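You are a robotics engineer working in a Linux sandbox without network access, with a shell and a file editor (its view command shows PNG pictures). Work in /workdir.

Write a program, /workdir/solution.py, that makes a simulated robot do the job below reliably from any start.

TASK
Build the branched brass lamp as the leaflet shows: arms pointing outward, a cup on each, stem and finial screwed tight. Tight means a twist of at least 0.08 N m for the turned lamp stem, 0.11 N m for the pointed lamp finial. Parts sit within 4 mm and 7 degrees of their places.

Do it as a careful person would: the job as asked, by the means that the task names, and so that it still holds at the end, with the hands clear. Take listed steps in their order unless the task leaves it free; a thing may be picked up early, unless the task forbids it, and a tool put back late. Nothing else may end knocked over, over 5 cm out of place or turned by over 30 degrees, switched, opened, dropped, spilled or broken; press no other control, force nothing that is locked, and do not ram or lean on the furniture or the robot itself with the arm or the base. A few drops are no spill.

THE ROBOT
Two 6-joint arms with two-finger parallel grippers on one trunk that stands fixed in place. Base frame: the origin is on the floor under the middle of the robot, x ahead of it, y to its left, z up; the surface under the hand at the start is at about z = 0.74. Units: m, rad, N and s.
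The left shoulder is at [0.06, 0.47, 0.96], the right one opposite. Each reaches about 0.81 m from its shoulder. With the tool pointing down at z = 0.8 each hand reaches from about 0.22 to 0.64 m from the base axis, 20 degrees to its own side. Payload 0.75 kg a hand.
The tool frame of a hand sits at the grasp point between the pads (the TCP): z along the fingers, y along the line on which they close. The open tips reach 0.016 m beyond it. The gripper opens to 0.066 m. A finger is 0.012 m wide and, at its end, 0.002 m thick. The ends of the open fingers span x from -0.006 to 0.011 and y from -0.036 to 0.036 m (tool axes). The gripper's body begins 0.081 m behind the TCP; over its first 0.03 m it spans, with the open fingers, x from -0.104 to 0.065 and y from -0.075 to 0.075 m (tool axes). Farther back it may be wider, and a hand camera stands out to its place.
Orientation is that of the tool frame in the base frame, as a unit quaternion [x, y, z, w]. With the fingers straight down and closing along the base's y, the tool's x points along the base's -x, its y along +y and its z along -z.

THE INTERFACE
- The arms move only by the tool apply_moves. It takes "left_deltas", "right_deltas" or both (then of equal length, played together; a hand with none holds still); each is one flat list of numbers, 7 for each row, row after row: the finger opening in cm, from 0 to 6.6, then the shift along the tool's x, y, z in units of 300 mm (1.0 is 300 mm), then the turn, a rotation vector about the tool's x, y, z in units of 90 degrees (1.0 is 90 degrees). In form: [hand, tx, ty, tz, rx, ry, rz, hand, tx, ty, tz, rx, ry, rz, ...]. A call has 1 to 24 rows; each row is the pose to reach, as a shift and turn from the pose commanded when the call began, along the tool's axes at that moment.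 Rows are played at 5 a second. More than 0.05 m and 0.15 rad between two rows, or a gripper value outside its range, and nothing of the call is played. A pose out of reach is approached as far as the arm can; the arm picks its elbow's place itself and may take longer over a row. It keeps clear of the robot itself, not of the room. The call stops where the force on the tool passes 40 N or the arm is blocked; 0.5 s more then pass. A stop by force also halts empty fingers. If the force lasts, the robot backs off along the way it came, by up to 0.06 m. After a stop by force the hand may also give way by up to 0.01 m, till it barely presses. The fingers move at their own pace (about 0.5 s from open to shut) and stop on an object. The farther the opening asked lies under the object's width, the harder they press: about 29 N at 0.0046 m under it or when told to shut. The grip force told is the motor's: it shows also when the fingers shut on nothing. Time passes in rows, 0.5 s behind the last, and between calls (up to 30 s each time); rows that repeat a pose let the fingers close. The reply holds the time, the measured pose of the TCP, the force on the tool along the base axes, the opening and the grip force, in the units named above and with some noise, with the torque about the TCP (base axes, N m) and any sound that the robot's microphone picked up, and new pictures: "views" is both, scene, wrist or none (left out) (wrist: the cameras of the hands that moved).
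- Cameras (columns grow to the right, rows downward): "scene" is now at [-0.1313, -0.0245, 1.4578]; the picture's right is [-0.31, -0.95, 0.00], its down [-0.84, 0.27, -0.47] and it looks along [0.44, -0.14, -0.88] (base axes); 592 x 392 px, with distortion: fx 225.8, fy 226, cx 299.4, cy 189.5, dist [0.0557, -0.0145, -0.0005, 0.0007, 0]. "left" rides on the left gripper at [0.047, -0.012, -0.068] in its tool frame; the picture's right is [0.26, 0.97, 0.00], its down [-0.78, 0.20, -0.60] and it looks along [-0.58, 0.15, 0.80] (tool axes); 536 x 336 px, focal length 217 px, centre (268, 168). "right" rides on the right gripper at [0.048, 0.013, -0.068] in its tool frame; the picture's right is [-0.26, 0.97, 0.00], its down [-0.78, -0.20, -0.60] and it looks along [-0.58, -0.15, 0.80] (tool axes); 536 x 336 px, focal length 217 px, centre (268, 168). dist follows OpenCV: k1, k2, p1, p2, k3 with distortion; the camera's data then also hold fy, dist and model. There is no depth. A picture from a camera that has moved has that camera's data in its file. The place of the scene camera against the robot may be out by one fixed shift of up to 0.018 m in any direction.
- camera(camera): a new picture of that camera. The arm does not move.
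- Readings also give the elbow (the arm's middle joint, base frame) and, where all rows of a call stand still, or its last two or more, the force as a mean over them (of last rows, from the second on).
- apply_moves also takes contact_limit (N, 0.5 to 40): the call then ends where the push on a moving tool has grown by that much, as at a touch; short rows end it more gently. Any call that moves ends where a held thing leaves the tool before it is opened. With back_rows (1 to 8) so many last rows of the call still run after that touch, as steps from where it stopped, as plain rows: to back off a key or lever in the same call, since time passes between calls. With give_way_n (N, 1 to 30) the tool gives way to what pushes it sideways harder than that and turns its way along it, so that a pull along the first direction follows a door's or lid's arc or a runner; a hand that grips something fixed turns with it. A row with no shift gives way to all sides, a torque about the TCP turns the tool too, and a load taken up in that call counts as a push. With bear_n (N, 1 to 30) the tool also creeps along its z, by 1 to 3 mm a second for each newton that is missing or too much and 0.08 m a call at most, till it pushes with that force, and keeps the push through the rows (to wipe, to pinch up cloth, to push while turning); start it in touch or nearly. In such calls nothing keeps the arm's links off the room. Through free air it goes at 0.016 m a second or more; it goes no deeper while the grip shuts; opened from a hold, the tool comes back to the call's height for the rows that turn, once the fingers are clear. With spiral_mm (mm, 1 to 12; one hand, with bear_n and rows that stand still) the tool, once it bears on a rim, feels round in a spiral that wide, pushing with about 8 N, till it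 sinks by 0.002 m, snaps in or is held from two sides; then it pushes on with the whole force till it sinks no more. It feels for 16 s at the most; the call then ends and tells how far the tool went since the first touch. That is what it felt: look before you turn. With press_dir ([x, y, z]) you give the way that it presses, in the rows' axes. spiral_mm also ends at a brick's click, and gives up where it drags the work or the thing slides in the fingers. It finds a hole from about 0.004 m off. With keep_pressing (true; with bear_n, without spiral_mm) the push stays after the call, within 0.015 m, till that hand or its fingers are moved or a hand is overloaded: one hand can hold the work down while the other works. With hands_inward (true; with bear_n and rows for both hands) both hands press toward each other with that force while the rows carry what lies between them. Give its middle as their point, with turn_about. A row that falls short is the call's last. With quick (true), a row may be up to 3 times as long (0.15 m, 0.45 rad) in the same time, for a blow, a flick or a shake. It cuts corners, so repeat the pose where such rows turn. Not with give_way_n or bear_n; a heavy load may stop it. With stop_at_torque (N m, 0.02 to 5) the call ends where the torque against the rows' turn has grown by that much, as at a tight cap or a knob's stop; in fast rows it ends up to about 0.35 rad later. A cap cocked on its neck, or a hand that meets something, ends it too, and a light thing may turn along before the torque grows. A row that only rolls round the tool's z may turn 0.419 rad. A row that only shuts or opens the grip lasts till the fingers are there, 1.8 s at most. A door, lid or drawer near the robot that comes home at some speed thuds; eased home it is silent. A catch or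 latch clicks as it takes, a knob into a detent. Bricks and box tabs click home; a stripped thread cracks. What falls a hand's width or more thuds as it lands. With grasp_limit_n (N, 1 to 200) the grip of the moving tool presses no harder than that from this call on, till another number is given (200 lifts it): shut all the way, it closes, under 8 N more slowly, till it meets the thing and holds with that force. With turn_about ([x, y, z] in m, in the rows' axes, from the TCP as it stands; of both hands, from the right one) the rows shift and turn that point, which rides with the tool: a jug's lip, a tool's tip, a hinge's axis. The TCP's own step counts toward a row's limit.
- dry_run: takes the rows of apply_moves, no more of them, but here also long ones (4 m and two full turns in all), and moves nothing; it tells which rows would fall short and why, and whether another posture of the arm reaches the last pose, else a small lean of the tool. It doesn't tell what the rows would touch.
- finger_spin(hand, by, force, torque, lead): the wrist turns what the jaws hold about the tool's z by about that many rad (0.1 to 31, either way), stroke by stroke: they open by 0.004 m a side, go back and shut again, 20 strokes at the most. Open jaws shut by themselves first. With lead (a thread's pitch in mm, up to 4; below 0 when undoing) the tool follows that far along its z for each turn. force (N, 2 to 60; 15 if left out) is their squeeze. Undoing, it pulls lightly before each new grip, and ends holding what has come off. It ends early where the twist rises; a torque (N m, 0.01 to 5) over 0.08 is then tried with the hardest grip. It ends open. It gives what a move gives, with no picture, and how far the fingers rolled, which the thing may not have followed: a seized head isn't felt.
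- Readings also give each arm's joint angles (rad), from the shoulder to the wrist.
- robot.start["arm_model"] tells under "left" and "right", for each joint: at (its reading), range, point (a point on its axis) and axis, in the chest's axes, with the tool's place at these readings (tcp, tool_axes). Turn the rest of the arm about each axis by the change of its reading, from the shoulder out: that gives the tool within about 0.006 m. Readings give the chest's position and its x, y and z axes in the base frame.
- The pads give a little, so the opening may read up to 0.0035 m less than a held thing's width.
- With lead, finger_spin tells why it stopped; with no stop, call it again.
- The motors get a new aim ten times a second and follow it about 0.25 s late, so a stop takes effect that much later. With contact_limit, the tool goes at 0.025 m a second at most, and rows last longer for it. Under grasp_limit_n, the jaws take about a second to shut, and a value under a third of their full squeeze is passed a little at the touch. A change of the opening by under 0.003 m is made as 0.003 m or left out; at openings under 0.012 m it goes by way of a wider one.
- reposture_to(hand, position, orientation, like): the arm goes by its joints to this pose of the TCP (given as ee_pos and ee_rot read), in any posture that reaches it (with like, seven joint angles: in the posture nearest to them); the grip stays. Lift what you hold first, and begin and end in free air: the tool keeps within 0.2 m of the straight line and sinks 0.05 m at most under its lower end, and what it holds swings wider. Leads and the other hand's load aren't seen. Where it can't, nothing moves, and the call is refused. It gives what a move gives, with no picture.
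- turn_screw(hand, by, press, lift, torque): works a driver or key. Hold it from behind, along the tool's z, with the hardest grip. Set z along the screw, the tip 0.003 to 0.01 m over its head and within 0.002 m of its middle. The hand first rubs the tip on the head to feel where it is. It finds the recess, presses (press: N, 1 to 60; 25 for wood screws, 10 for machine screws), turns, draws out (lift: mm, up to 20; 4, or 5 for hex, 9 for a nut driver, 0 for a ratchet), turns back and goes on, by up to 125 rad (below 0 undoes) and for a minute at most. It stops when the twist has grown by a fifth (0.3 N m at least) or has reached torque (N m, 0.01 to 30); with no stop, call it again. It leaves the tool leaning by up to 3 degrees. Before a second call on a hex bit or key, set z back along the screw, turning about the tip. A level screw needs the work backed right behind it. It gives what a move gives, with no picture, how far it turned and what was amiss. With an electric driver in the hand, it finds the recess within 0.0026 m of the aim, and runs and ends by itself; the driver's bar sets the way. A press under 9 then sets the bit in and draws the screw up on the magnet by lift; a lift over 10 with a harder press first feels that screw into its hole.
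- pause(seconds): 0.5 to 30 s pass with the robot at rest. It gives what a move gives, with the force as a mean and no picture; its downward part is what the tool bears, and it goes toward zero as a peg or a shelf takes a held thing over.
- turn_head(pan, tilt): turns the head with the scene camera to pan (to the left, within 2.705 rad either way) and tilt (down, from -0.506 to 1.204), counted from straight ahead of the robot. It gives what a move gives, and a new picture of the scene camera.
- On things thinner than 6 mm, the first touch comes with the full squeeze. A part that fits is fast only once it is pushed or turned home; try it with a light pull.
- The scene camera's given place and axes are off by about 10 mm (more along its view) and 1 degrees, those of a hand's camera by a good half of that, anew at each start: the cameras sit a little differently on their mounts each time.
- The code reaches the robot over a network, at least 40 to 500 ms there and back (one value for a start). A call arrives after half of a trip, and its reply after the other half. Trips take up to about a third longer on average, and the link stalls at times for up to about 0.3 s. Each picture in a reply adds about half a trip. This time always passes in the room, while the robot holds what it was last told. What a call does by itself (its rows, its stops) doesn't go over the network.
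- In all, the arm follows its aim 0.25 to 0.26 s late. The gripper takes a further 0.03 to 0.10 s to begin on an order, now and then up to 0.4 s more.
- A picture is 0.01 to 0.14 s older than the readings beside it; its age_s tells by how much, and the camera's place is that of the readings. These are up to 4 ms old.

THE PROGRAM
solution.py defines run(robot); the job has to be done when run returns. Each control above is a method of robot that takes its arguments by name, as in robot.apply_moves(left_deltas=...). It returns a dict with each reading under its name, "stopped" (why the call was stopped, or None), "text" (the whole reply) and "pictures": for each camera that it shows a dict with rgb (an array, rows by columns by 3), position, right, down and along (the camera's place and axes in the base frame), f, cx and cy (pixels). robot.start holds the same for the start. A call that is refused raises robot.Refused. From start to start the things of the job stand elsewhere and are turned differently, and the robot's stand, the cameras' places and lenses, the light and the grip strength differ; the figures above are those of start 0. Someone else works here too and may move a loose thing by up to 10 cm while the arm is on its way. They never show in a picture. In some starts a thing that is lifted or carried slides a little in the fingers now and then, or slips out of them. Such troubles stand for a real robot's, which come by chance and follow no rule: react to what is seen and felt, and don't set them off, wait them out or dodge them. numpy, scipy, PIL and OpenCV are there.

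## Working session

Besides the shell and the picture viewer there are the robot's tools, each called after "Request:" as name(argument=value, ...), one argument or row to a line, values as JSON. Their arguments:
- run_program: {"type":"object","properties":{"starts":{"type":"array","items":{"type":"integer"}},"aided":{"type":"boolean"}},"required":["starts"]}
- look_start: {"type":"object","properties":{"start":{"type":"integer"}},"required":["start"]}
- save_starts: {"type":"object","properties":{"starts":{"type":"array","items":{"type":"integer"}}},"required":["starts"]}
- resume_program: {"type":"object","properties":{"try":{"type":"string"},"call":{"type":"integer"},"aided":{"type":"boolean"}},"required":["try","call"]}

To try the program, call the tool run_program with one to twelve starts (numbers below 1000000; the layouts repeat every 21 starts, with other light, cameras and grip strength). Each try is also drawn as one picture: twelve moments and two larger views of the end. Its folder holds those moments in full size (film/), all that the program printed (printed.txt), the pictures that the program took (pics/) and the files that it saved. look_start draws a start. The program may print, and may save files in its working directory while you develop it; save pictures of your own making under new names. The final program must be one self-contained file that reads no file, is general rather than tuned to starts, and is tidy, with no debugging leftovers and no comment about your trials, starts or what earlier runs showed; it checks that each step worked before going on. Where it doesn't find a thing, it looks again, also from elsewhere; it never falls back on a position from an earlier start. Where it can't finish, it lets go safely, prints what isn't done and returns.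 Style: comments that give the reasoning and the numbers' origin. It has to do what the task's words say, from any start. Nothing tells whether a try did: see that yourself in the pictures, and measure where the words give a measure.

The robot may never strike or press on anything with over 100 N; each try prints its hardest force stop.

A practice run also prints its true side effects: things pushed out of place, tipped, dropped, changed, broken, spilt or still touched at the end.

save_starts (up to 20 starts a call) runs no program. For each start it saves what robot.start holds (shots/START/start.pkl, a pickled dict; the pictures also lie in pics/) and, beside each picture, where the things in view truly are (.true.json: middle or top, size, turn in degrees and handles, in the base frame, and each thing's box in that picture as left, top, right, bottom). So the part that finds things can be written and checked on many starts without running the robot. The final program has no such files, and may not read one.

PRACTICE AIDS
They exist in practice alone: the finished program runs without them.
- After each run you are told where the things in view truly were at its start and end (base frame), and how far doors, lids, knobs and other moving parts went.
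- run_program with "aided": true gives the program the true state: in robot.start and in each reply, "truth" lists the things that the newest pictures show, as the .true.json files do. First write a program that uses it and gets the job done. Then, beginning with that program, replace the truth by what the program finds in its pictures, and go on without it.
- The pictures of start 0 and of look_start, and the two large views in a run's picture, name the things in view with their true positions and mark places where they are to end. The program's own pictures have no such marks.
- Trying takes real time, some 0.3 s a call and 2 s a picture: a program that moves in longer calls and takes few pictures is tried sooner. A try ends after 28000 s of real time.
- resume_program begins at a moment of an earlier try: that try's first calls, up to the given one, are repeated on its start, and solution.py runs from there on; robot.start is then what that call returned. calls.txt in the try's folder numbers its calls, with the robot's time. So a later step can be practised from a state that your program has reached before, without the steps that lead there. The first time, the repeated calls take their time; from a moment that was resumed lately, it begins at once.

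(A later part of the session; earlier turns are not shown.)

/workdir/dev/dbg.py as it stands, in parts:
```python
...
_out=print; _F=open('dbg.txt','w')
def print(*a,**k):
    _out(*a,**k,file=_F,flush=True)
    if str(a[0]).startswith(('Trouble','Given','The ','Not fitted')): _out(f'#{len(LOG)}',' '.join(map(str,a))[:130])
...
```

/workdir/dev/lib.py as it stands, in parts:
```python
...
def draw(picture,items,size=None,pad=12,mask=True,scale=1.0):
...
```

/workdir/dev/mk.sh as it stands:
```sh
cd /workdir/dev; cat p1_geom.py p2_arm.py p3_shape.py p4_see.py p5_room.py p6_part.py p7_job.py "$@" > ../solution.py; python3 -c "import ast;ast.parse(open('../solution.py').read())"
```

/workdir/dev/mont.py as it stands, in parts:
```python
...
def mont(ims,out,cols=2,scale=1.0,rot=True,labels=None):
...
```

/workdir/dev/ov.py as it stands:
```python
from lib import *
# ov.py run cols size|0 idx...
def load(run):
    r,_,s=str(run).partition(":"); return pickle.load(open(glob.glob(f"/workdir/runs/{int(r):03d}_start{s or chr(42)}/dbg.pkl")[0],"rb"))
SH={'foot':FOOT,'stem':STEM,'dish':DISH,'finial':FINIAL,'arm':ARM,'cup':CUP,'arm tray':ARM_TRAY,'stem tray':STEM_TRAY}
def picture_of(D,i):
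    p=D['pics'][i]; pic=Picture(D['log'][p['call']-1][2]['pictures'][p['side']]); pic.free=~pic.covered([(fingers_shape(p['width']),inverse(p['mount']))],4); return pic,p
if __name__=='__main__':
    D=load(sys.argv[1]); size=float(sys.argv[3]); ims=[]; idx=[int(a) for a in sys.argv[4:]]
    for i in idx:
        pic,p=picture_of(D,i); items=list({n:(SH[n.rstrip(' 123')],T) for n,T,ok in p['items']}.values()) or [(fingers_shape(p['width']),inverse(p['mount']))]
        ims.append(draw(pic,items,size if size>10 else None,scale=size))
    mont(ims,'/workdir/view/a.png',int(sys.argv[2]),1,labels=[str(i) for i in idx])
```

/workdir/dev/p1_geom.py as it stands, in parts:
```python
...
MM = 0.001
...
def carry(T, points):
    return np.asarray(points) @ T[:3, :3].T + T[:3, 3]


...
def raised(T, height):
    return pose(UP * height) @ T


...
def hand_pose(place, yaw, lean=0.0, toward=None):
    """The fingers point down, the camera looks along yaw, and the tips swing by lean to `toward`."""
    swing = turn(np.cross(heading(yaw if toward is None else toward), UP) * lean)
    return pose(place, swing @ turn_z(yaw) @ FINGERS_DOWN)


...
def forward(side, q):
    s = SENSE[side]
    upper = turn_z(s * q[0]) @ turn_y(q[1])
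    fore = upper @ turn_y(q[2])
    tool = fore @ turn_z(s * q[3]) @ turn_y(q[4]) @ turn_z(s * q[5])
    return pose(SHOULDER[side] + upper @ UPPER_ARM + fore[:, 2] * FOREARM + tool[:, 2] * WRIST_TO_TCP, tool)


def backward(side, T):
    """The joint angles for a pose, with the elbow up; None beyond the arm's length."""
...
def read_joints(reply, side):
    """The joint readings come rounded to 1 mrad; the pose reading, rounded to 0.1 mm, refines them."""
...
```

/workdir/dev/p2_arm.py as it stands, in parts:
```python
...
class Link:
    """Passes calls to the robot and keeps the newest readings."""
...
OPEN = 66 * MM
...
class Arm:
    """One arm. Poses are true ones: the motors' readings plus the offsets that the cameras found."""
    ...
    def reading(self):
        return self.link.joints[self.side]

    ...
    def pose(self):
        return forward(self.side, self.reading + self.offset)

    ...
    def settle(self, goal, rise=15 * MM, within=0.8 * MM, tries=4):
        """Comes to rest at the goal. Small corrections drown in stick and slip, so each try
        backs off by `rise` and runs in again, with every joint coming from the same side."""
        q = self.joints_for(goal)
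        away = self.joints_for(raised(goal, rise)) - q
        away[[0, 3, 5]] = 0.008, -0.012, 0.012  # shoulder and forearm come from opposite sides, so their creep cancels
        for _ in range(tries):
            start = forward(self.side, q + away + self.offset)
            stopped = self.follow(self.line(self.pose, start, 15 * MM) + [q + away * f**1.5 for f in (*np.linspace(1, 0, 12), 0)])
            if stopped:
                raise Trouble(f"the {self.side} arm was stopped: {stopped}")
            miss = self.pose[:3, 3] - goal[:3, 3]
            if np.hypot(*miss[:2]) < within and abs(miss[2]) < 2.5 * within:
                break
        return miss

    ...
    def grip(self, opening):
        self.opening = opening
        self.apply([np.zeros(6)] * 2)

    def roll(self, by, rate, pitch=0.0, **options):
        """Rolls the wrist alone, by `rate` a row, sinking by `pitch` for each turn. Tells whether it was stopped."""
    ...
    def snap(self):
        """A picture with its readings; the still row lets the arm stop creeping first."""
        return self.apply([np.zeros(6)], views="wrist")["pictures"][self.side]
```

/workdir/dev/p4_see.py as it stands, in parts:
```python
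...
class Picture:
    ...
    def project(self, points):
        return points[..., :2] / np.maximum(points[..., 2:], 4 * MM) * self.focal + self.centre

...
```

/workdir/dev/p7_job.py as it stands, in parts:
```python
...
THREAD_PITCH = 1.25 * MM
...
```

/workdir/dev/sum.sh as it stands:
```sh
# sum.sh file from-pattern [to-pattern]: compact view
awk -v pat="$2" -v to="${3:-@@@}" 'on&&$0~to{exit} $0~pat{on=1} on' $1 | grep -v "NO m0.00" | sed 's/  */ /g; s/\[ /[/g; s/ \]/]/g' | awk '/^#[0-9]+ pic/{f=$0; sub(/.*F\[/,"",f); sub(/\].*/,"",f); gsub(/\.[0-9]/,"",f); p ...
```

View /workdir/runs/033_start3/film.png

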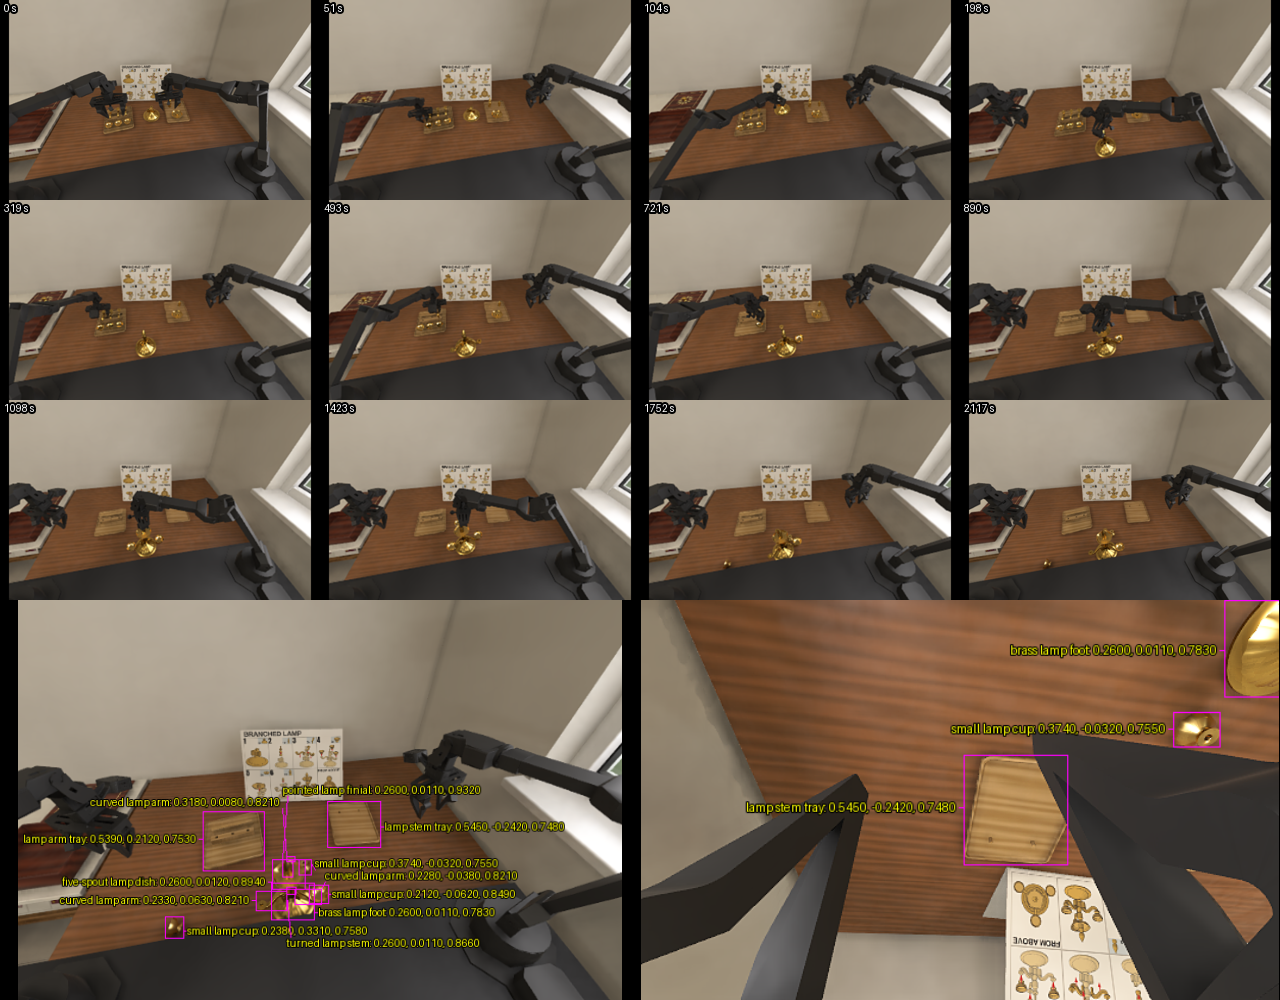

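```bash
cd /workdir/dev; cat > t6.py <<'EOF'
from ov import *
D=load(sys.argv[1]); side=sys.argv[2]
for i in range(int(sys.argv[3]),int(sys.argv[4])+1,int(sys.argv[5]) if len(sys.argv)>5 else 1):
    n,k,o=D['log'][i-1]
    q=read_joints(o,side); T=forward(side,q); d=np.reshape(k.get(side+'_deltas',np.zeros(7)),(-1,7))
    print(i,n[:2],len(d),*(T[:3,3]*1e3).round(1),'q6',q[5].round(3),'F',*o[side+'_ft_force'],'M',*o[side+'_wrist_torque'],'w',round(o[side+'_gripper_width']*1e3,1),(o['stopped'] or '')[28:50])
EOF
python t6.py 33:3 right 503 514;  python t6.py 33:3 right 589 596; python t6.py 33:3 right 598 640 2
```

```text
503 ap 1 288.8 14.1 992.9 q6 -0.037 F -5.6 -10.9 -4.3 M 0.13 -0.03 -0.01 w 66.1 
504 ap 24 289.1 13.7 982.0 q6 -2.585 F 1.9 2.6 0.8 M -0.08 0.06 0.01 w 66.1 
505 ap 2 289.1 13.7 979.0 q6 -2.798 F -0.1 1.1 0.1 M 0.04 -0.02 -0.04 w 66.1 
506 ap 14 289.4 13.9 950.4 q6 -2.8 F 5.2 12.0 1.1 M -0.15 0.01 -0.02 w 66.1 
507 ap 1 289.4 13.9 950.4 q6 -2.8 F 6.1 12.0 1.7 M -0.17 -0.02 0.02 w 66.1 
508 ap 2 289.3 13.9 950.4 q6 -2.8 F 3.5 7.2 1.1 M 0.01 -0.13 -0.02 w 22.0 
509 ap 24 289.1 13.6 949.8 q6 2.487 F 3.8 9.7 0.7 M -0.2 0.03 0.06 w 22.0 
510 ap 2 289.1 13.6 949.8 q6 2.492 F 5.3 10.6 1.4 M -0.12 0.02 -0.01 w 66.1 
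511 ap 14 289.1 12.2 948.2 q6 -2.784 F 0.4 0.2 -2.7 M 0.12 -0.09 -0.04 w 66.1 
512 ap 1 288.8 11.8 948.4 q6 -2.786 F -1.6 -3.1 -2.9 M 0.14 -0.11 -0.02 w 66.1 
513 ap 15 288.6 13.7 945.5 q6 -2.798 F -0.1 2.3 1.6 M -0.09 -0.05 -0.04 w 66.1 
514 ap 15 289.6 13.0 953.3 q6 -2.8 F 3.8 9.0 0.1 M -0.12 0.0 -0.01 w 66.1 
589 ap 15 290.0 13.3 949.5 q6 -2.794 F 4.2 8.6 1.4 M -0.14 0.02 0.02 w 66.1 
590 ap 14 290.1 11.8 935.9 q6 -2.803 F 1.3 2.9 1.6 M -0.14 -0.02 0.0 w 66.1 
591 ap 15 290.6 13.0 945.0 q6 -2.798 F 4.9 12.1 1.6 M -0.16 0.03 0.02 w 66.1 
592 ap 1 290.6 13.0 945.0 q6 -2.798 F 6.1 12.5 1.3 M -0.15 0.06 0.01 w 66.1 
593 ap 2 290.8 12.9 945.0 q6 -2.797 F 3.9 7.3 0.6 M 0.04 -0.04 0.03 w 22.0 
594 ap 24 294.4 10.9 944.8 q6 -1.752 F 2.2 4.3 2.6 M -0.21 0.08 -0.21 w 21.8 ): the torque grew by 
595 ap 2 294.7 11.0 944.8 q6 -1.737 F 3.9 4.1 5.8 M -0.17 0.17 0.04 w 21.4 
596 pa 1 294.7 11.0 944.8 q6 -1.737 F 2.4 4.5 4.7 M -0.22 0.1 0.0 w 21.4 
598 pa 1 295.0 10.6 944.8 q6 -1.703 F 1.8 2.6 1.9 M -0.27 0.02 0.09 w 21.2 
600 pa 1 295.2 10.3 944.8 q6 -1.656 F 2.5 3.6 1.4 M -0.26 0.03 0.09 w 21.1 
602 pa 1 295.8 10.2 944.6 q6 -1.616 F 3.1 3.0 5.5 M -0.04 -0.09 0.16 w 20.9 
604 pa 1 296.1 9.8 944.7 q6 -1.571 F 2.9 3.1 6.0 M -0.01 -0.04 0.14 w 20.7 
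606 pa 1 296.4 9.2 944.7 q6 -1.522 F -0.1 -2.2 2.0 M 0.1 -0.16 0.12 w 20.3 
608 pa 1 296.4 9.1 945.0 q6 -1.487 F 0.3 -2.6 2.0 M 0.05 -0.14 0.18 w 20.3 
610 pa 1 296.1 8.7 945.0 q6 -1.44 F 0.0 -4.2 -0.4 M 0.2 -0.24 0.14 w 20.3 
612 pa 1 296.0 8.5 945.0 q6 -1.385 F 0.6 -3.4 2.5 M 0.1 -0.12 0.12 w 20.2 
614 pa 1 295.9 8.0 944.7 q6 -1.354 F -3.9 -10.2 0.2 M 0.13 -0.22 0.19 w 20.0 
616 pa 1 296.0 7.1 944.6 q6 -1.285 F -3.6 -11.0 -0.6 M 0.1 -0.21 0.05 w 19.4 
618 pa 1 296.3 7.3 944.7 q6 -1.25 F -0.5 -4.3 6.0 M -0.05 -0.03 0.15 w 19.1 
620 pa 1 296.2 7.4 945.0 q6 -1.203 F 2.2 0.8 7.9 M -0.18 0.17 0.12 w 18.9 
622 pa 1 296.0 7.4 945.1 q6 -1.154 F 0.7 -0.9 6.7 M -0.2 0.14 0.14 w 18.5 
624 pa 1 294.8 7.2 945.2 q6 -1.108 F -5.5 -12.5 -0.3 M 0.13 -0.06 0.06 w 18.4 
626 pa 1 295.0 7.2 945.2 q6 -1.059 F -0.2 -2.6 4.0 M -0.13 0.15 0.05 w 17.8 
628 pa 1 295.8 6.9 945.3 q6 -1.019 F 0.5 -2.9 4.6 M -0.14 0.18 0.06 w 17.3 
630 pa 1 296.2 6.7 945.5 q6 -0.976 F -0.8 -5.4 4.6 M 0.0 -0.06 0.06 w 16.7 
632 pa 1 304.4 4.0 945.7 q6 -0.925 F 2.8 4.2 2.5 M -0.13 0.08 0.02 w 0.0 
634 pa 1 303.5 3.0 945.8 q6 -0.885 F 1.3 1.2 2.3 M -0.13 0.14 0.05 w 0.0 
636 pa 1 303.6 3.0 945.8 q6 -0.845 F 2.3 0.4 2.3 M -0.06 0.05 0.02 w 0.0 
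638 pa 1 303.5 2.7 945.7 q6 -0.803 F -1.7 -4.1 0.0 M 0.08 -0.12 0.03 w 0.0 
640 pa 1 303.7 2.8 945.7 q6 -0.754 F 0.8 -1.1 3.9 M 0.15 -0.04 0.05 w 0.0 
```

```bash
cd /workdir/dev; grep -l finger_spin *.py old*/*.py ../runs/*/calls.txt 2>/dev/null | head; grep -h -A3 "finger_spin" ../runs/0[01]*/printed.txt 2>/dev/null | cut -c1-300 | head -20; python - <<'EOF'
from ov import *
D=load('33:3')
last=None
for i,(n,k,o) in enumerate(D['log']):
    if 95<i<142 or 500<i<870:
        t=o.get('truth')
        if t and o.get('pictures'):
            g=lambda key:[(x['yaw'],round(x['centre'][2]*1e3)) for x in t if key in x['name']]
            s=(g('finial') if i>200 else '',g('turned'),g('foot'),g('dish') if i>200 else '')
            if s!=last: print(i+1,*s)
            last=s
EOF
awk '/screw stem/{on=1} /pick arm/{exit} on' ../runs/033_start3/dbg.txt | awk '/twist_felt/{printf " %.2f",$3}'; echo;  awk '/screw stem/{on=1} /pick arm/{exit} on' ../runs/033_start4/dbg.txt | awk '/twist_felt/{printf " %.2f",$3}'
```

```text
e6.py
../runs/008_start0/calls.txt
99  [(-55.0, 870)] [(-79.0, 783)] 
109  [(2.0, 869)] [(-79.0, 783)] 
116  [(59.0, 868)] [(-79.0, 783)] 
126  [(115.0, 867)] [(-79.0, 783)] 
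141  [(-56.0, 866)] [(-80.0, 783)] 
503 [(-41.0, 940)] [(-56.0, 866)] [(-80.0, 783)] [(-45.0, 894)]
512 [(16.0, 939)] [(-56.0, 866)] [(-81.0, 783)] [(-46.0, 894)]
522 [(73.0, 937)] [(-58.0, 866)] [(-82.0, 783)] [(-48.0, 894)]
529 [(131.0, 936)] [(-58.0, 866)] [(-82.0, 783)] [(-48.0, 894)]
542 [(-172.0, 935)] [(-58.0, 866)] [(-83.0, 783)] [(-48.0, 894)]
551 [(-114.0, 934)] [(-58.0, 866)] [(-83.0, 783)] [(-48.0, 894)]
558 [(-58.0, 933)] [(-58.0, 866)] [(-83.0, 783)] [(-48.0, 894)]
578 [(0.0, 932)] [(-58.0, 866)] [(-83.0, 783)] [(-48.0, 894)]
807 [(-40.0, 932)] [(-49.0, 866)] [(-74.0, 783)] [(-39.0, 894)]
866 [(-43.0, 932)] [(-50.0, 866)] [(-74.0, 783)] [(-40.0, 894)]
 0.13 0.23 0.30 0.35
 0.17 0.16 0.41
```

```bash
cd /workdir/dev; cat e6.py | head -40; head -c 2500 ../runs/008_start0/printed.txt; python t6.py 33:3 right 817 822; python t6.py 33:3 right 824 864 4
```

```text
def main(robot):
    # resumed from 006 call 31: stem held above foot
    L.move(tool([0.30,0.25,1.0],-60),view(L,[0.335,-0.007,0.85],0.17,-75,35)); show(L,'observe'); shot(L,'side','foot','turned')
    T=tool([0.335,-0.007,0.827+0.039+0.006],60)
    R.settle(T); show(R,'over',T); shot(L,'side','foot','turned'); shot(R,'own')
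    R.bear(8,spiral_mm=4); show(R,'spiral',T); shot(L,'side','foot','turned'); shot(R,'own')
    for i in range(2):
        R.work('finger_spin',by=12,force=15,torque=0.15,lead=1.5); show(R,'spin',T); shot(L,'side','foot','turned')
1 observe l t50 [305.2  70.4 876.7]  F [-1.4, 5.8, 4.2] Tz -0.12 w 0.0659 
      truth foot [0.335, -0.007, 0.783] -84.0 0 [0.74, 0.827]
      truth stem [0.334, -0.005, 0.922] -63.0 2 [0.871, 0.972]
6 over r t61 [335.1  -7.5 869.6] err [ 0.1 -0.5 -2.4] deg [-0.2  0.2  0.1] F [0.3, -0.3, 0.0] Tz -0.03 w 0.024 
      truth foot [0.335, -0.007, 0.783] -84.0 0 [0.74, 0.827]
      truth stem [0.335, -0.007, 0.877] -63.0 2 [0.827, 0.928]
9 spiral r t80 [335.3  -8.  861.2] err [  0.3  -1.  -10.8] deg [-0.  -0.5 -1.1] F [8.3, 8.4, 6.4] Tz 0.01 w 0.024 
    | the right tool went since the first touch: [0.0004, -0.0002, -0.0013]
      truth foot [0.335, -0.008, 0.783] -85.0 0 [0.74, 0.827]
      truth stem [0.335, -0.008, 0.87] -65.0 0 [0.82, 0.92]
12 spin r t144 [337.9 -15.1 851. ] err [  2.9  -8.1 -21. ] deg [  -0.4   -0.1 -149.5] F [1.3, 3.5, 0.2] Tz 0.05 w 0.0384 
    | fingers rolled: 6.65 | strokes: 9
      truth foot [0.338, -0.014, 0.783] -91.0 0 [0.74, 0.827]
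      truth stem [0.338, -0.014, 0.869] -86.0 0 [0.819, 0.919]
14 spin r t199 [340.5 -21.6 839.2] err [  5.5 -14.6 -32.8] deg [  -0.5   -0.5 -167. ] F [3.3, 5.6, 6.4] Tz 0.01 w 0.0214 the arm has no room for the strokes
    | fingers rolled: 5.306 | strokes: 6 | stopped: the arm has no room for the strokes
      truth foot [0.34, -0.022, 0.783] -99.0 0 [0.74, 0.827]
      truth stem [0.34, -0.022, 0.867] -35.0 0 [0.817, 0.917]
817 ap 1 301.7 16.3 943.1 q6 -2.801 F 5.7 12.3 0.9 M -0.18 0.01 -0.01 w 66.1 
818 ap 2 301.5 16.4 943.1 q6 -2.801 F 3.0 6.4 0.0 M 0.02 -0.1 -0.03 w 21.8 
819 ap 24 301.4 16.4 943.1 q6 -2.723 F -0.6 -1.0 3.2 M -0.08 -0.03 -0.18 w 22.0 ): the torque grew by 
820 ap 2 301.5 16.5 943.0 q6 -2.714 F 3.1 8.5 8.5 M -0.27 0.1 0.16 w 22.0 
821 pa 1 301.5 16.5 943.0 q6 -2.714 F 4.0 7.7 6.9 M -0.21 0.09 0.17 w 22.0 
822 ap 2 301.4 16.5 943.0 q6 -2.67 F 3.2 3.5 0.7 M -0.19 0.13 0.2 w 22.0 
824 ap 2 301.4 16.4 943.1 q6 -2.626 F 1.2 2.3 2.9 M -0.23 0.09 0.18 w 22.0 
828 ap 2 301.6 16.7 943.0 q6 -2.539 F 5.5 10.0 6.1 M -0.15 0.05 0.23 w 22.0 
832 ap 2 301.0 16.4 943.3 q6 -2.445 F 0.3 2.0 -0.3 M -0.19 0.11 0.17 w 22.0 
836 ap 2 300.8 16.2 943.2 q6 -2.353 F -5.0 -8.8 0.1 M 0.17 -0.01 0.1 w 22.0 
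840 ap 2 300.9 16.4 943.4 q6 -2.274 F -0.9 -1.8 1.0 M -0.24 -0.05 0.22 w 21.8 
844 ap 2 301.4 16.6 943.5 q6 -2.188 F 2.2 2.3 1.9 M -0.26 0.01 0.27 w 22.0 
848 ap 2 301.0 16.4 943.5 q6 -2.09 F -3.9 -8.8 -0.6 M 0.13 -0.17 0.18 w 22.0 
852 ap 2 301.8 16.4 943.6 q6 -1.998 F 2.9 6.5 4.7 M -0.11 0.03 0.18 w 22.0 
856 ap 2 301.5 16.1 943.7 q6 -1.911 F -3.2 -7.6 0.1 M 0.1 -0.14 0.17 w 21.8 
860 ap 2 301.6 16.6 943.5 q6 -1.831 F 2.5 2.8 3.1 M -0.21 0.0 0.3 w 21.8 
864 ap 2 301.9 15.9 942.5 q6 -1.745 F -1.2 -4.1 -1.5 M 0.21 -0.01 0.0 w 66.1 
```

```bash
cd /workdir/dev; python - <<'EOF'
from ov import *
for side,p in (('right',(.29,.013,.945)),('right',(.29,.013,.90)),('right',(.29,.013,.86)),('right',(.29,.013,.83)),('left',(.25,-.07,.875)),('left',(.25,.09,.875)),('left',(.42,.2,.78)),('right',(.45,-.4,.77)),('right',(.6,-.2,.785))):
    T=hand_pose(p,0); q=backward(side,T)
    if q is None: print(side,p,None); continue
    print(side,p,q,(backward(side,raised(T,.015))-q)*1e3, 'up per +10mrad',[ (forward(side,q+np.eye(6)[k]*.01)-T)[:3,3].round(4)*1e3 for k in (1,2,4)])
EOF
```

```text
right (0.29, 0.013, 0.945) [1.13 0.68 0.93 0.   1.53 1.13] [  0.    -0.87 -48.45   0.    49.32   0.  ] up per +10mrad [array([-0.1, -0.2, -5.3]), array([-0.9, -1.9, -3. ]), array([-0.9, -1.8,  0. ])]
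right (0.29, 0.013, 0.9) [1.13 0.7  1.04 0.   1.4  1.13] [  0.    -9.89 -32.73   0.    42.62   0.  ] up per +10mrad [array([-0.3, -0.6, -5.3]), array([-1.1, -2.3, -2.9]), array([-0.9, -1.8,  0. ])]
right (0.29, 0.013, 0.86) [1.13 0.74 1.11 0.   1.3  1.13] [  0.   -15.89 -22.39   0.    38.28   0.  ] up per +10mrad [array([-0.4, -0.9, -5.3]), array([-1.2, -2.6, -2.9]), array([-0.9, -1.8,  0. ])]
right (0.29, 0.013, 0.83) [1.13 0.78 1.14 0.   1.22 1.13] [  0.   -19.73 -15.66   0.    35.39   0.  ] up per +10mrad [array([-0.6, -1.2, -5.3]), array([-1.3, -2.7, -2.8]), array([-0.9, -1.8,  0. ])]
left (0.25, -0.07, 0.875) [ 1.23  0.91  0.74 -0.    1.5   1.23] [  0.    -5.19 -40.15   0.    45.34   0.  ] up per +10mrad [array([-0.3,  0.8, -5.7]), array([-0.7,  2.1, -3. ]), array([-0.7,  1.9,  0. ])]
left (0.25, 0.09, 0.875) [ 1.11  0.36  1.71 -0.    1.07  1.11] [  0.   -22.78 -20.02   0.    42.8    0.  ] up per +10mrad [array([-0.4,  0.8, -4.2]), array([-1.5,  3.1, -2.6]), array([-0.9,  1.8,  0. ])]
left (0.42, 0.2, 0.78) [ 0.64  0.61  1.66 -0.    0.87  0.64] [  0.   -31.01  -4.47   0.    35.48   0.  ] up per +10mrad [array([-1.5,  1.1, -4.5]), array([-3.1,  2.4, -2.3]), array([-1.6,  1.2,  0. ])]
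right (0.45, -0.4, 0.77) [0.18 0.5  1.91 0.   0.73 0.18] [  0.   -36.39  -2.84   0.    39.23  -0.  ] up per +10mrad [array([-1.9, -0.3, -4. ]), array([-4.2, -0.8, -2. ]), array([-2. , -0.4,  0. ])]
right (0.6, -0.2, 0.785) [0.46 1.26 0.34 0.   1.54 0.46] [  0.    -3.81 -42.34   0.    46.15   0.  ] up per +10mrad [array([-1.6, -0.8, -6. ]), array([-1.9, -0.9, -3. ]), array([-1.8, -0.9,  0. ])]
```

```bash
cd /workdir/dev; python - <<'EOF'
s=open('p2_arm.py').read()
s=s.replace('''        away[[0, 3, 5]] = 0.008, -0.012, 0.012  # shoulder and forearm come from opposite sides, so their creep cancels
''','''        away[[0, 3, 5]] = 0.008, -0.012, 0.012  # shoulder and forearm come from opposite sides, so their creep cancels
        away[1:3] = np.minimum(away[1:3], -0.012)  # a joint that hardly moved would stick anywhere within its friction
''')
open('p2_arm.py','w').write(s)
EOF
cat > e16.py <<'EOF'

def run(robot):
    link=Link(robot); arm=Arm(link,'right')
    def show(tag):
        arm.snap(); r=link.reply
        g=lambda key:[x['yaw'] for x in r['truth'] if key in x['name']]
        _out(tag,(arm.pose[:3,3]*1e3).round(1),'q6',arm.reading[5].round(2),'Mz',r['right_wrist_torque'][2],'w',round(arm.width*1e3,1),g('finial'),g('foot'))
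    P=raised(arm.pose,-9*MM)
    def regrip():
        arm.grip(OPEN); _out(arm.settle(P)*1e3); arm.grip(0)
    regrip(); show('gripped')
    _out(arm.roll(5.3,0.225,THREAD_PITCH,stop_at_torque=0.08)); show('fast')
    for tq in (0.1,0.15,0.2,0.25,0.3):
        regrip(); s=arm.roll(0.7,0.04,stop_at_torque=tq); m=link.reply['right_wrist_torque'][2]; show(f'{tq} {s} {m}')
EOF
sh mk.sh dbg.py e16.py
```

```text
(no output)
```

Request:
resume_program(
  try="033_start3",
  call=592,
  aided=true,
)

```text
start 3: the program ran to its end; ended at 1313 s after 41 calls; force stops 0; side effects: lamp finial is still touched; picture: runs/034_start3/film.png
truly, at the start (base frame, m): brass lamp foot middle [0.536, -0.046, 0.783], turned -106.0 degrees; curved lamp arm middle [0.573, 0.255, 0.773], turned 6.0 degrees; small lamp cup middle [0.473, 0.252, 0.76], turned -84.0 degrees; curved lamp arm middle [0.578, 0.201, 0.773], turned 6.0 degrees; small lamp cup middle [0.479, 0.191, 0.76], turned -84.0 degrees; curved lamp arm middle [0.584, 0.146, 0.773], turned 6.0 degrees; small lamp cup middle [0.486, 0.129, 0.76], turned -84.0 degrees; five-spout lamp dish middle [0.504, -0.24, 0.756], turned -92.0 degrees; turned lamp stem middle [0.606, -0.204, 0.795], turned -92.0 degrees; pointed lamp finial middle [0.603, -0.284, 0.772], turned -92.0 degrees; lamp stem tray middle [0.546, -0.241, 0.748], turned -92.0 degrees; lamp arm tray middle [0.539, 0.197, 0.753], turned -84.0 degrees; branched lamp leaflet middle [0.805, -0.04, 0.873], turned -97.0 degrees
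truly, at the end (base frame, m): brass lamp foot middle [0.291, 0.013, 0.783], turned -83.0 degrees; curved lamp arm middle [0.269, -0.041, 0.821], turned -113.0 degrees; small lamp cup middle [0.258, -0.068, 0.849], turned 5.0 degrees; curved lamp arm middle [0.256, 0.059, 0.821], turned 127.0 degrees; small lamp cup middle [0.239, 0.083, 0.849], turned -115.0 degrees; curved lamp arm middle [0.349, 0.02, 0.821], turned 7.0 degrees; small lamp cup middle [0.379, 0.024, 0.849], turned -92.0 degrees; five-spout lamp dish middle [0.292, 0.013, 0.894], turned -48.0 degrees; turned lamp stem middle [0.292, 0.013, 0.866], turned -58.0 degrees; pointed lamp finial middle [0.292, 0.013, 0.932], turned -50.0 degrees; lamp arm tray middle [0.524, 0.247, 0.753], turned -88.0 degrees; lamp stem tray middle [0.545, -0.242, 0.748], turned -92.0 degrees
[-0.3 -0.1 -0.4]
gripped [290.9  12.6 934.3] q6 -2.79 Mz 0.03 w 21.8 [0.0] [-83.0]
True
fast [292.1  12.  934. ] q6 -1.95 Mz -0.15 w 21.8 [-44.0] [-83.0]
[ 0.6 -0.3 -0.1]
0.1 True -0.16 [291.3  13.1 934.1] q6 -2.78 Mz -0.15 w 21.8 [-45.0] [-83.0]
[-0.  -0.4 -0. ]
0.15 True -0.11 [290.5  12.4 934.7] q6 -2.74 Mz -0.14 w 21.8 [-47.0] [-83.0]
[-0.5 -0.2 -0.9]
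0.2 True -0.14 [290.4  12.4 933.9] q6 -2.77 Mz -0.18 w 21.8 [-47.0] [-83.0]
[ 0.2 -0.3 -0.4]
0.25 True -0.06 [290.8  12.6 934.4] q6 -2.53 Mz -0.06 w 21.8 [-49.0] [-83.0]
[ 0.2 -0.  -0.4]
0.3 True -0.1 [291.4  12.8 934.2] q6 -2.43 Mz -0.09 w 21.8 [-50.0] [-83.0]
```

```bash
cd /workdir; awk '/review cpu93/{on=1} /search stem/{exit} on' runs/033_start3/dbg.txt | grep -v "m0.00" | sed 's/ d\[[^]]*\]//; s/ err\[[^]]*\]//; s/  */ /g' | cut -c1-90 | awk '/^#/{printf "\n%s %s",$1,$2; next} {sub(/ check/,""); printf " |%s",$0}' | sed 's/ tilt [0-9]*//g'; echo; echo; sh dev/sum.sh runs/033_start4/dbg.txt "#31[0-9] |Trouble" "#44[4-9]" | grep -v "^#.*SEAT.*\]$" | cut -c1-125 | head -70
```

```text
 |== #1013 review cpu93
#1016 pic243 | foot ok m0.92 n102 yaw-1 | arm 1 ok m0.90 n49 SEAT[-0.5 1.1 -0.6][ 1. 0.4 -1.1] | arm 3 ok m0.96 n46 SEAT[ 0.1 0.4 -0.4][ 0.4 1.4 -0. ] | cup 1 ok m0.82 n55 SEAT[ 0.3 1.3 -1.3][ 1.2 -1.7] | cup 2 NO m0.40 n32 | cup 3 NO m0.18 n126 | dish ok m0.89 n224 SEAT[-0.5 -1.1 0.1][-0.4 0.5] | finial ok m0.89 n67 SEAT[ 0.2 0.5 -0.7][0. 0.2]
#1018 pic244 | foot ok m0.92 n95 yaw-1 | arm 1 ok m0.86 n43 SEAT[-0.4 1.9 0.4][ 1.8 2.4 -1.7] | arm 2 ok m0.88 n59 SEAT[ 0.9 -1. -1.5][-0.2 2.4 -0.3] | cup 1 ok m0.74 n75 SEAT[-0.6 2.7 0.3][ 1. -2.2] | cup 2 NO m0.18 n117 | cup 3 NO m0.61 n40 | dish ok m0.88 n216 SEAT[ 0.2 -1. 0.7][0.1 0.1] | finial ok m0.85 n75 SEAT[-0. -0.2 0.2][-0.2 0.3]
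#1021 pic245 | foot ok m0.81 n120 yaw-1 | arm 1 ok m0.85 n27 SEAT[-0.3 1.6 0.1][ 1.5 1.9 -1.8] | arm 2 ok m0.75 n44 SEAT[-1.2 -0.8 0.6][-0.6 5.1 -2.2] | cup 2 NO m0.28 n35 | cup 3 NO m0.38 n70 | dish ok m0.77 n227 SEAT[ 0.5 -0.5 0.1][0.1 0.2] | finial ok m0.79 n76 SEAT[ 0.1 -0.3 0.2][-0.3 0.4]
#1023 pic246 | foot ok m0.82 n92 yaw-1 | arm 2 ok m0.87 n46 SEAT[ 0.1 -0.6 0.8][-0.5 2.2 -1.1] | arm 3 ok m0.91 n53 SEAT[ 1.3 0.1 -0.4][ 0.6 0.2 -1. ] | cup 1 ok m0.88 n25 SEAT[-0.6 2. -0.5][ 1.8 -1.8] | cup 2 NO m0.31 n124 | cup 3 NO m0.28 n125 | dish ok m0.91 n227 SEAT[ 0.4 -0.5 0.2][0.1 0.2] | finial ok m0.89 n78 SEAT[ 0. -0.4 0.4][-0.2 0.3]


#311 pic110 F-0, 1, 1 | arm tray ok m0.63 err[1.9 -8.3 0.6] tilt 0
#314 pic111 F0, -1, -3 | cup 3 ok m0.93 err[0.6 -7.2 0.3] tilt 0
== #314 deliver cup 3 cpu42
 plan 1 -> left cost1 grip0 open66 lean 1/1 to seat [373.3 9.8 834.8] tilt1 cpu0.0
== #314 insert cup 3 cpu42
 #315 apply_moves stopped in row 4 (left hand): the held thing left the tool; the comman stopped in row 4 (left hand): the he
Trouble: the left arm was stopped: stopped in row 4 (left hand): the held thing left the tool; the commanded pose is now the 
== #315 recover cpu42
== #318 search cup 3 cpu42
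#320 pic112 F6, -5, -0 | arm tray ok m0.65 err[1.9 -7.4 0.6] tilt 0
#322 pic113 F4, -4, -0 | arm tray ok m0.69 err[1.4 -7.4 0.6] tilt 0
#324 pic114 F-2, 3, -0 | arm tray ok m0.68 err[1.5 -7.5 0.6] tilt 0
== #324 confirm cup 3 cpu45
#326 pic115 F0, -0, 2 | arm tray ok m0.65 err[1.5 -7.4 0.6] tilt 0 | cup 3 NO m0.68
#328 pic116 F-4, 3, 0 | arm tray ok m0.50 err[1.5 -7.4 0.6] tilt 0 | cup 3 NO m0.54 | cup 3 NO m0.59
#330 pic117 F4, -4, -2 | arm tray ok m0.64 err[1.5 -7.4 0.6] tilt 0 | cup 3 NO m0.57 | cup 3 NO m0.59
== #330 confirm cup 3 cpu48
#332 pic118 F-3, 4, -0 | arm tray ok m0.64 err[1.5 -7.4 0.6] tilt 0 | cup 3 NO m0.52 | cup 3 NO m0.50
#334 pic119 F-4, 4, -0 | arm tray ok m0.59 err[1.5 -7.4 0.6] tilt 0 | cup 3 NO m0.51 | cup 3 NO m0.51
#336 pic120 F4, -3, -1 | arm tray ok m0.65 err[1.5 -7.4 0.6] tilt 0 | cup 3 NO m0.60 | cup 3 NO m0.53
#338 pic121 F-6, 3, -1 | arm tray ok m0.70 err[1.5 -7.4 0.6] tilt 0
#340 pic122 F7, -4, -1 | arm tray ok m0.57 err[1.5 -7.4 0.6] tilt 0
#342 pic123 F-5, 5, -0 | arm tray ok m0.64 err[1.5 -7.4 0.6] tilt 0
#344 pic124 F4, -4, 0 | arm tray ok m0.75 err[1.5 -7.4 0.6] tilt 0
#346 pic125 F4, -3, -0 | arm tray ok m0.65 err[1.6 -7.6 0.6] tilt 0
#348 pic126 F-2, 5, -0 | arm tray ok m0.68 err[1.5 -7.5 0.6] tilt 0
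== #348 confirm cup 3 cpu56
#350 pic127 F0, -1, 2 | arm tray ok m0.64 err[1.6 -7.6 0.6] tilt 0 | cup 3 NO m0.51 | cup 3 NO m0.52
#352 pic128 F-5, 4, 0 | arm tray ok m0.58 err[1.6 -7.6 0.6] tilt 0 | cup 3 NO m0.64 | cup 3 NO m0.54
#354 pic129 F4, -3, -1 | arm tray ok m0.64 err[1.6 -7.6 0.6] tilt 0 | cup 3 NO m0.59
== #354 confirm cup 3 cpu59
#356 pic130 F-3, 3, 1 | arm tray ok m0.65 err[1.6 -7.6 0.6] tilt 0 | cup 3 NO m0.53
#358 pic131 F-4, 4, 0 | arm tray ok m0.58 err[1.6 -7.6 0.6] tilt 0 | cup 3 NO m0.60 | cup 3 NO m0.54
#360 pic132 F4, -4, -2 | arm tray ok m0.63 err[1.5 -7.6 0.6] tilt 0 | cup 3 NO m0.61 | cup 3 NO m0.59
#363 pic133 F-7, -7, -0
#365 pic134 F7, 5, -0
#367 pic135 F-11, -6, -1
== #367 confirm cup 3 cpu62
#369 pic136 F-11, -4, -1
#372 pic137 F-8, -5, 0 | cup 3 NO m0.44 | cup 3 NO m0.47
#374 pic138 F-13, -7, -2 | cup 3 NO m0.50 | cup 3 NO m0.46
#376 pic139 F2, 5, -0 | foot ok m0.87 err[0.9 -5.2 0.7] tilt 0 yaw-1
#378 pic140 F0, 0, 2 | foot ok m0.88 err[1.3 -4.9 0.6] tilt 0 yaw-1
#380 pic141 F-3, -4, -0 | foot ok m0.83 err[1. -5.1 0.6] tilt 0 yaw-1
== #380 confirm cup 3 cpu65
#382 pic142 F-7, -7, -3 | foot ok m0.87 err[1. -5.2 0.6] tilt 0 yaw-1 | cup 3 NO m0.23 | cup 3 NO m0.30
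#384 pic143 F6, 9, 0 | foot ok m1.00 err[1. -5.2 0.6] tilt 0 yaw-1 | cup 3 NO m0.25 | cup 3 NO m0.24
#386 pic144 F-5, -7, -2 | foot ok m0.81 err[1.1 -5.1 0.6] tilt 0 yaw-1 | cup 3 NO m0.41 | cup 3 NO m0.41
== #386 confirm cup 3 cpu67
#388 pic145 F-10, -9, -1 | arm tray ok m0.60 err[2.1 -6.5 0.6] tilt 0 | cup 3 NO m0.46 | cup 3 NO m0.46
#391 pic146 F5, 11, 1 | arm tray ok m0.77 err[2.1 -6.5 0.6] tilt 0 | cup 3 NO m0.37 | cup 3 NO m0.36
#393 pic147 F-6, -8, -2 | arm tray ok m0.73 err[2.2 -6.5 0.6] tilt 0 | cup 3 NO m0.22
#396 pic148 F-5, -0, 0 | arm tray ok m0.62 err[2.2 -6.5 0.6] tilt 0
#398 pic149 F5, -1, -1 | arm tray ok m0.72 err[2.3 -6.5 0.6] tilt 0
#400 pic150 F-4, 2, -0 | arm tray ok m0.54 err[2.2 -6.5 0.6] tilt 0
== #400 confirm cup 3 cpu70
#402 pic151 F-3, 3, 0 | arm tray ok m0.64 err[2.2 -6.4 0.6] tilt 0 | cup 3 NO m0.41 | cup 3 NO m0.50
#404 pic152 F-5, 2, -0 | arm tray ok m0.51 err[2.2 -6.4 0.6] tilt 0 | cup 3 NO m0.61
#406 pic153 F5, -3, -1 | arm tray ok m0.65 err[2.2 -6.4 0.6] tilt 0 | cup 3 NO m0.54 | cup 3 NO m0.56
== #406 confirm cup 3 cpu72
#408 pic154 F-0, 0, -3 | arm tray ok m0.65 err[2.2 -6.4 0.6] tilt 0 | cup 3 NO m0.40 | cup 3 NO m0.44
#410 pic155 F-5, 3, -1 | arm tray ok m0.52 err[2.2 -6.4 0.6] tilt 0 | cup 3 NO m0.59 | cup 3 NO m0.61
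#412 pic156 F2, -2, -2 | arm tray ok m0.67 err[2.2 -6.4 0.6] tilt 0 | cup 3 NO m0.47 | cup 3 NO m0.54
#414 pic157 F4, -1, -1
#416 pic158 F3, -0, 1
#418 pic159 F-1, 3, -1
== #418 confirm cup 3 cpu76
#420 pic160 F-4, 5, -0 | arm tray ok m0.64 err[2.2 -6.4 0.6] tilt 0 | cup 3 NO m0.41 | cup 3 NO m0.42
#422 pic161 F-4, 3, -0 | arm tray ok m0.51 err[2.2 -6.4 0.6] tilt 0 | cup 3 NO m0.47 | cup 3 NO m0.48
```

```bash
cd /workdir/dev; python - <<'EOF'
from ov import *
D=load('33:4'); ims=[]
for i in (112,113,114,115,116,117):
    pic,p=picture_of(D,i); o=D['log'][p['call']-1][2]
    c=[x for x in o['truth'] if 'cup' in x['name'] and x['centre'][2]<0.8][0]
    if i==112: print(c)
    its=[(SH[n.rstrip(' 123')],T) for n,T,ok in p['items']]
    its=[its[0]]+its[-1:]*(len(its)>1)
    im=draw(pic,its,None,scale=3.0,mask=False); b=c['box'] if 'box' in c else None
    b=b if not isinstance(b,dict) else b[p['side']]
    cx,cy=int((b[0]+b[2])*1.5),int((b[1]+b[3])*1.5); ims.append(im[max(cy-160,0):cy+160,max(cx-200,0):cx+200])
mont(ims,'/workdir/view/a.png',3,1,labels=[str(i) for i in range(112,118)])
EOF
grep -n "cup 3" ../runs/033_start4/dbg.txt | sed -n '/ ok /p' | tail -12 | cut -c1-150
```

```text
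{'name': 'small lamp cup', 'centre': [0.409, 0.13, 0.763], 'size': [0.049, 0.049, 0.03], 'yaw': -109.0, 'tilt': 63, 'foot_top_z': [0.729, 0.797]}
821:     check cup 3 ok m0.63 n42 d[ 0.7 -1.6  0.3 -2.8  0.6 -1.9] err[ 244.2 -362.2   22.9] tilt 63
824:     check cup 3 ok m0.68 n130 d[-1.9  6.7  4.3  3.2 -0.2  1.1] err[ 239.3 -358.8   23.4] tilt 63
836:     check cup 3 ok m0.67 n48 d[ 13.8  -4.5  -7.5 -10.9  10.2   2.9] err[ 239.5 -361.8   28.5] tilt 63
839:     check cup 3 ok m0.69 n63 d[ -9.    2.6   3.5  11.9 -12.1   5.3] err[ 238.8 -355.4   22.2] tilt 63
851:     check cup 3 ok m0.67 n84 d[  0.   -6.2   2.6 -14.3  17.8   5.3] err[ 239.9 -356.4   26.3] tilt 63
854:     check cup 3 ok m0.61 n161 d[ 1.5  6.5  1.9 -7.3  1.2  4.9] err[ 235.5 -353.4   30.2] tilt 63
869:     check cup 3 ok m0.64 n54 d[-2.1 -4.9 -1.1 -5.2 -1.6 -0.2] err[ 239.  -351.5   22.5] tilt 63
874:     check cup 3 ok m0.70 n46 d[-5.4 -1.3  0.8  0.8  1.2  3.5] err[ 239.7 -350.5   21.1] tilt 63
889:     check cup 3 ok m0.61 n43 d[-1.4 -3.2 -6.8 -5.   4.6 -2.7] err[ 238.8 -352.3   22.9] tilt 63
892:     check cup 3 ok m0.68 n128 d[ 2.3  2.8  5.3 -1.4 -1.6  1.8] err[ 233.8 -352.2   23.2] tilt 63
906:     check cup 3 ok m0.75 n77 d[ 1.7 -4.3  1.4 -2.3 -9.   3.6] err[ 238.8 -350.6   19.9] tilt 63
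908:     check cup 3 ok m0.76 n57 d[ 2.  -1.  -4.1 -0.4 -0.4 -4.5] err[ 239.2 -350.7   20.5] tilt 63Traceback (most recent call last):
  File "<stdin>", line 11, in <module>
TypeError: 'NoneType' object is not subscriptable
```

View /workdir/view/a.png

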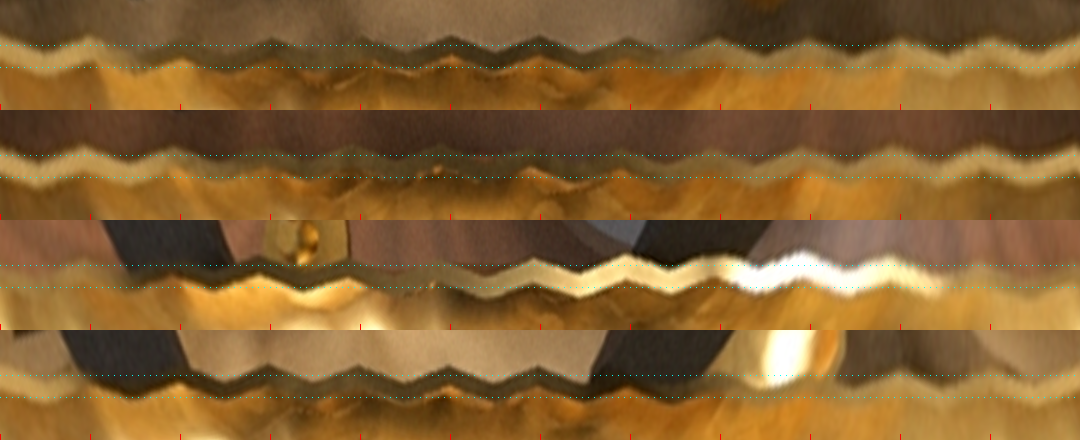

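```bash
cd /workdir/dev; python - <<'EOF'
from ov import *
D=load('33:4'); ims=[]
for i in (112,113,114,115,116,117):
    pic,p=picture_of(D,i); o=D['log'][p['call']-1][2]
    its=[(SH[n.rstrip(' 123')],T) for n,T,ok in p['items']]
    its=[its[0]]+its[-1:]*(len(its)>1)
    im=draw(pic,its,None,scale=3.0,mask=False)
    cx,cy=(pic.project(carry(its[0][1],np.array([-.06,-.035,.023])))*3).astype(int); ims.append(im[max(cy-160,0):cy+160,max(cx-200,0):cx+200])
mont(ims,'/workdir/view/a.png',3,1,labels=[str(i) for i in range(112,118)])
EOF
```

```text
(no output)
```

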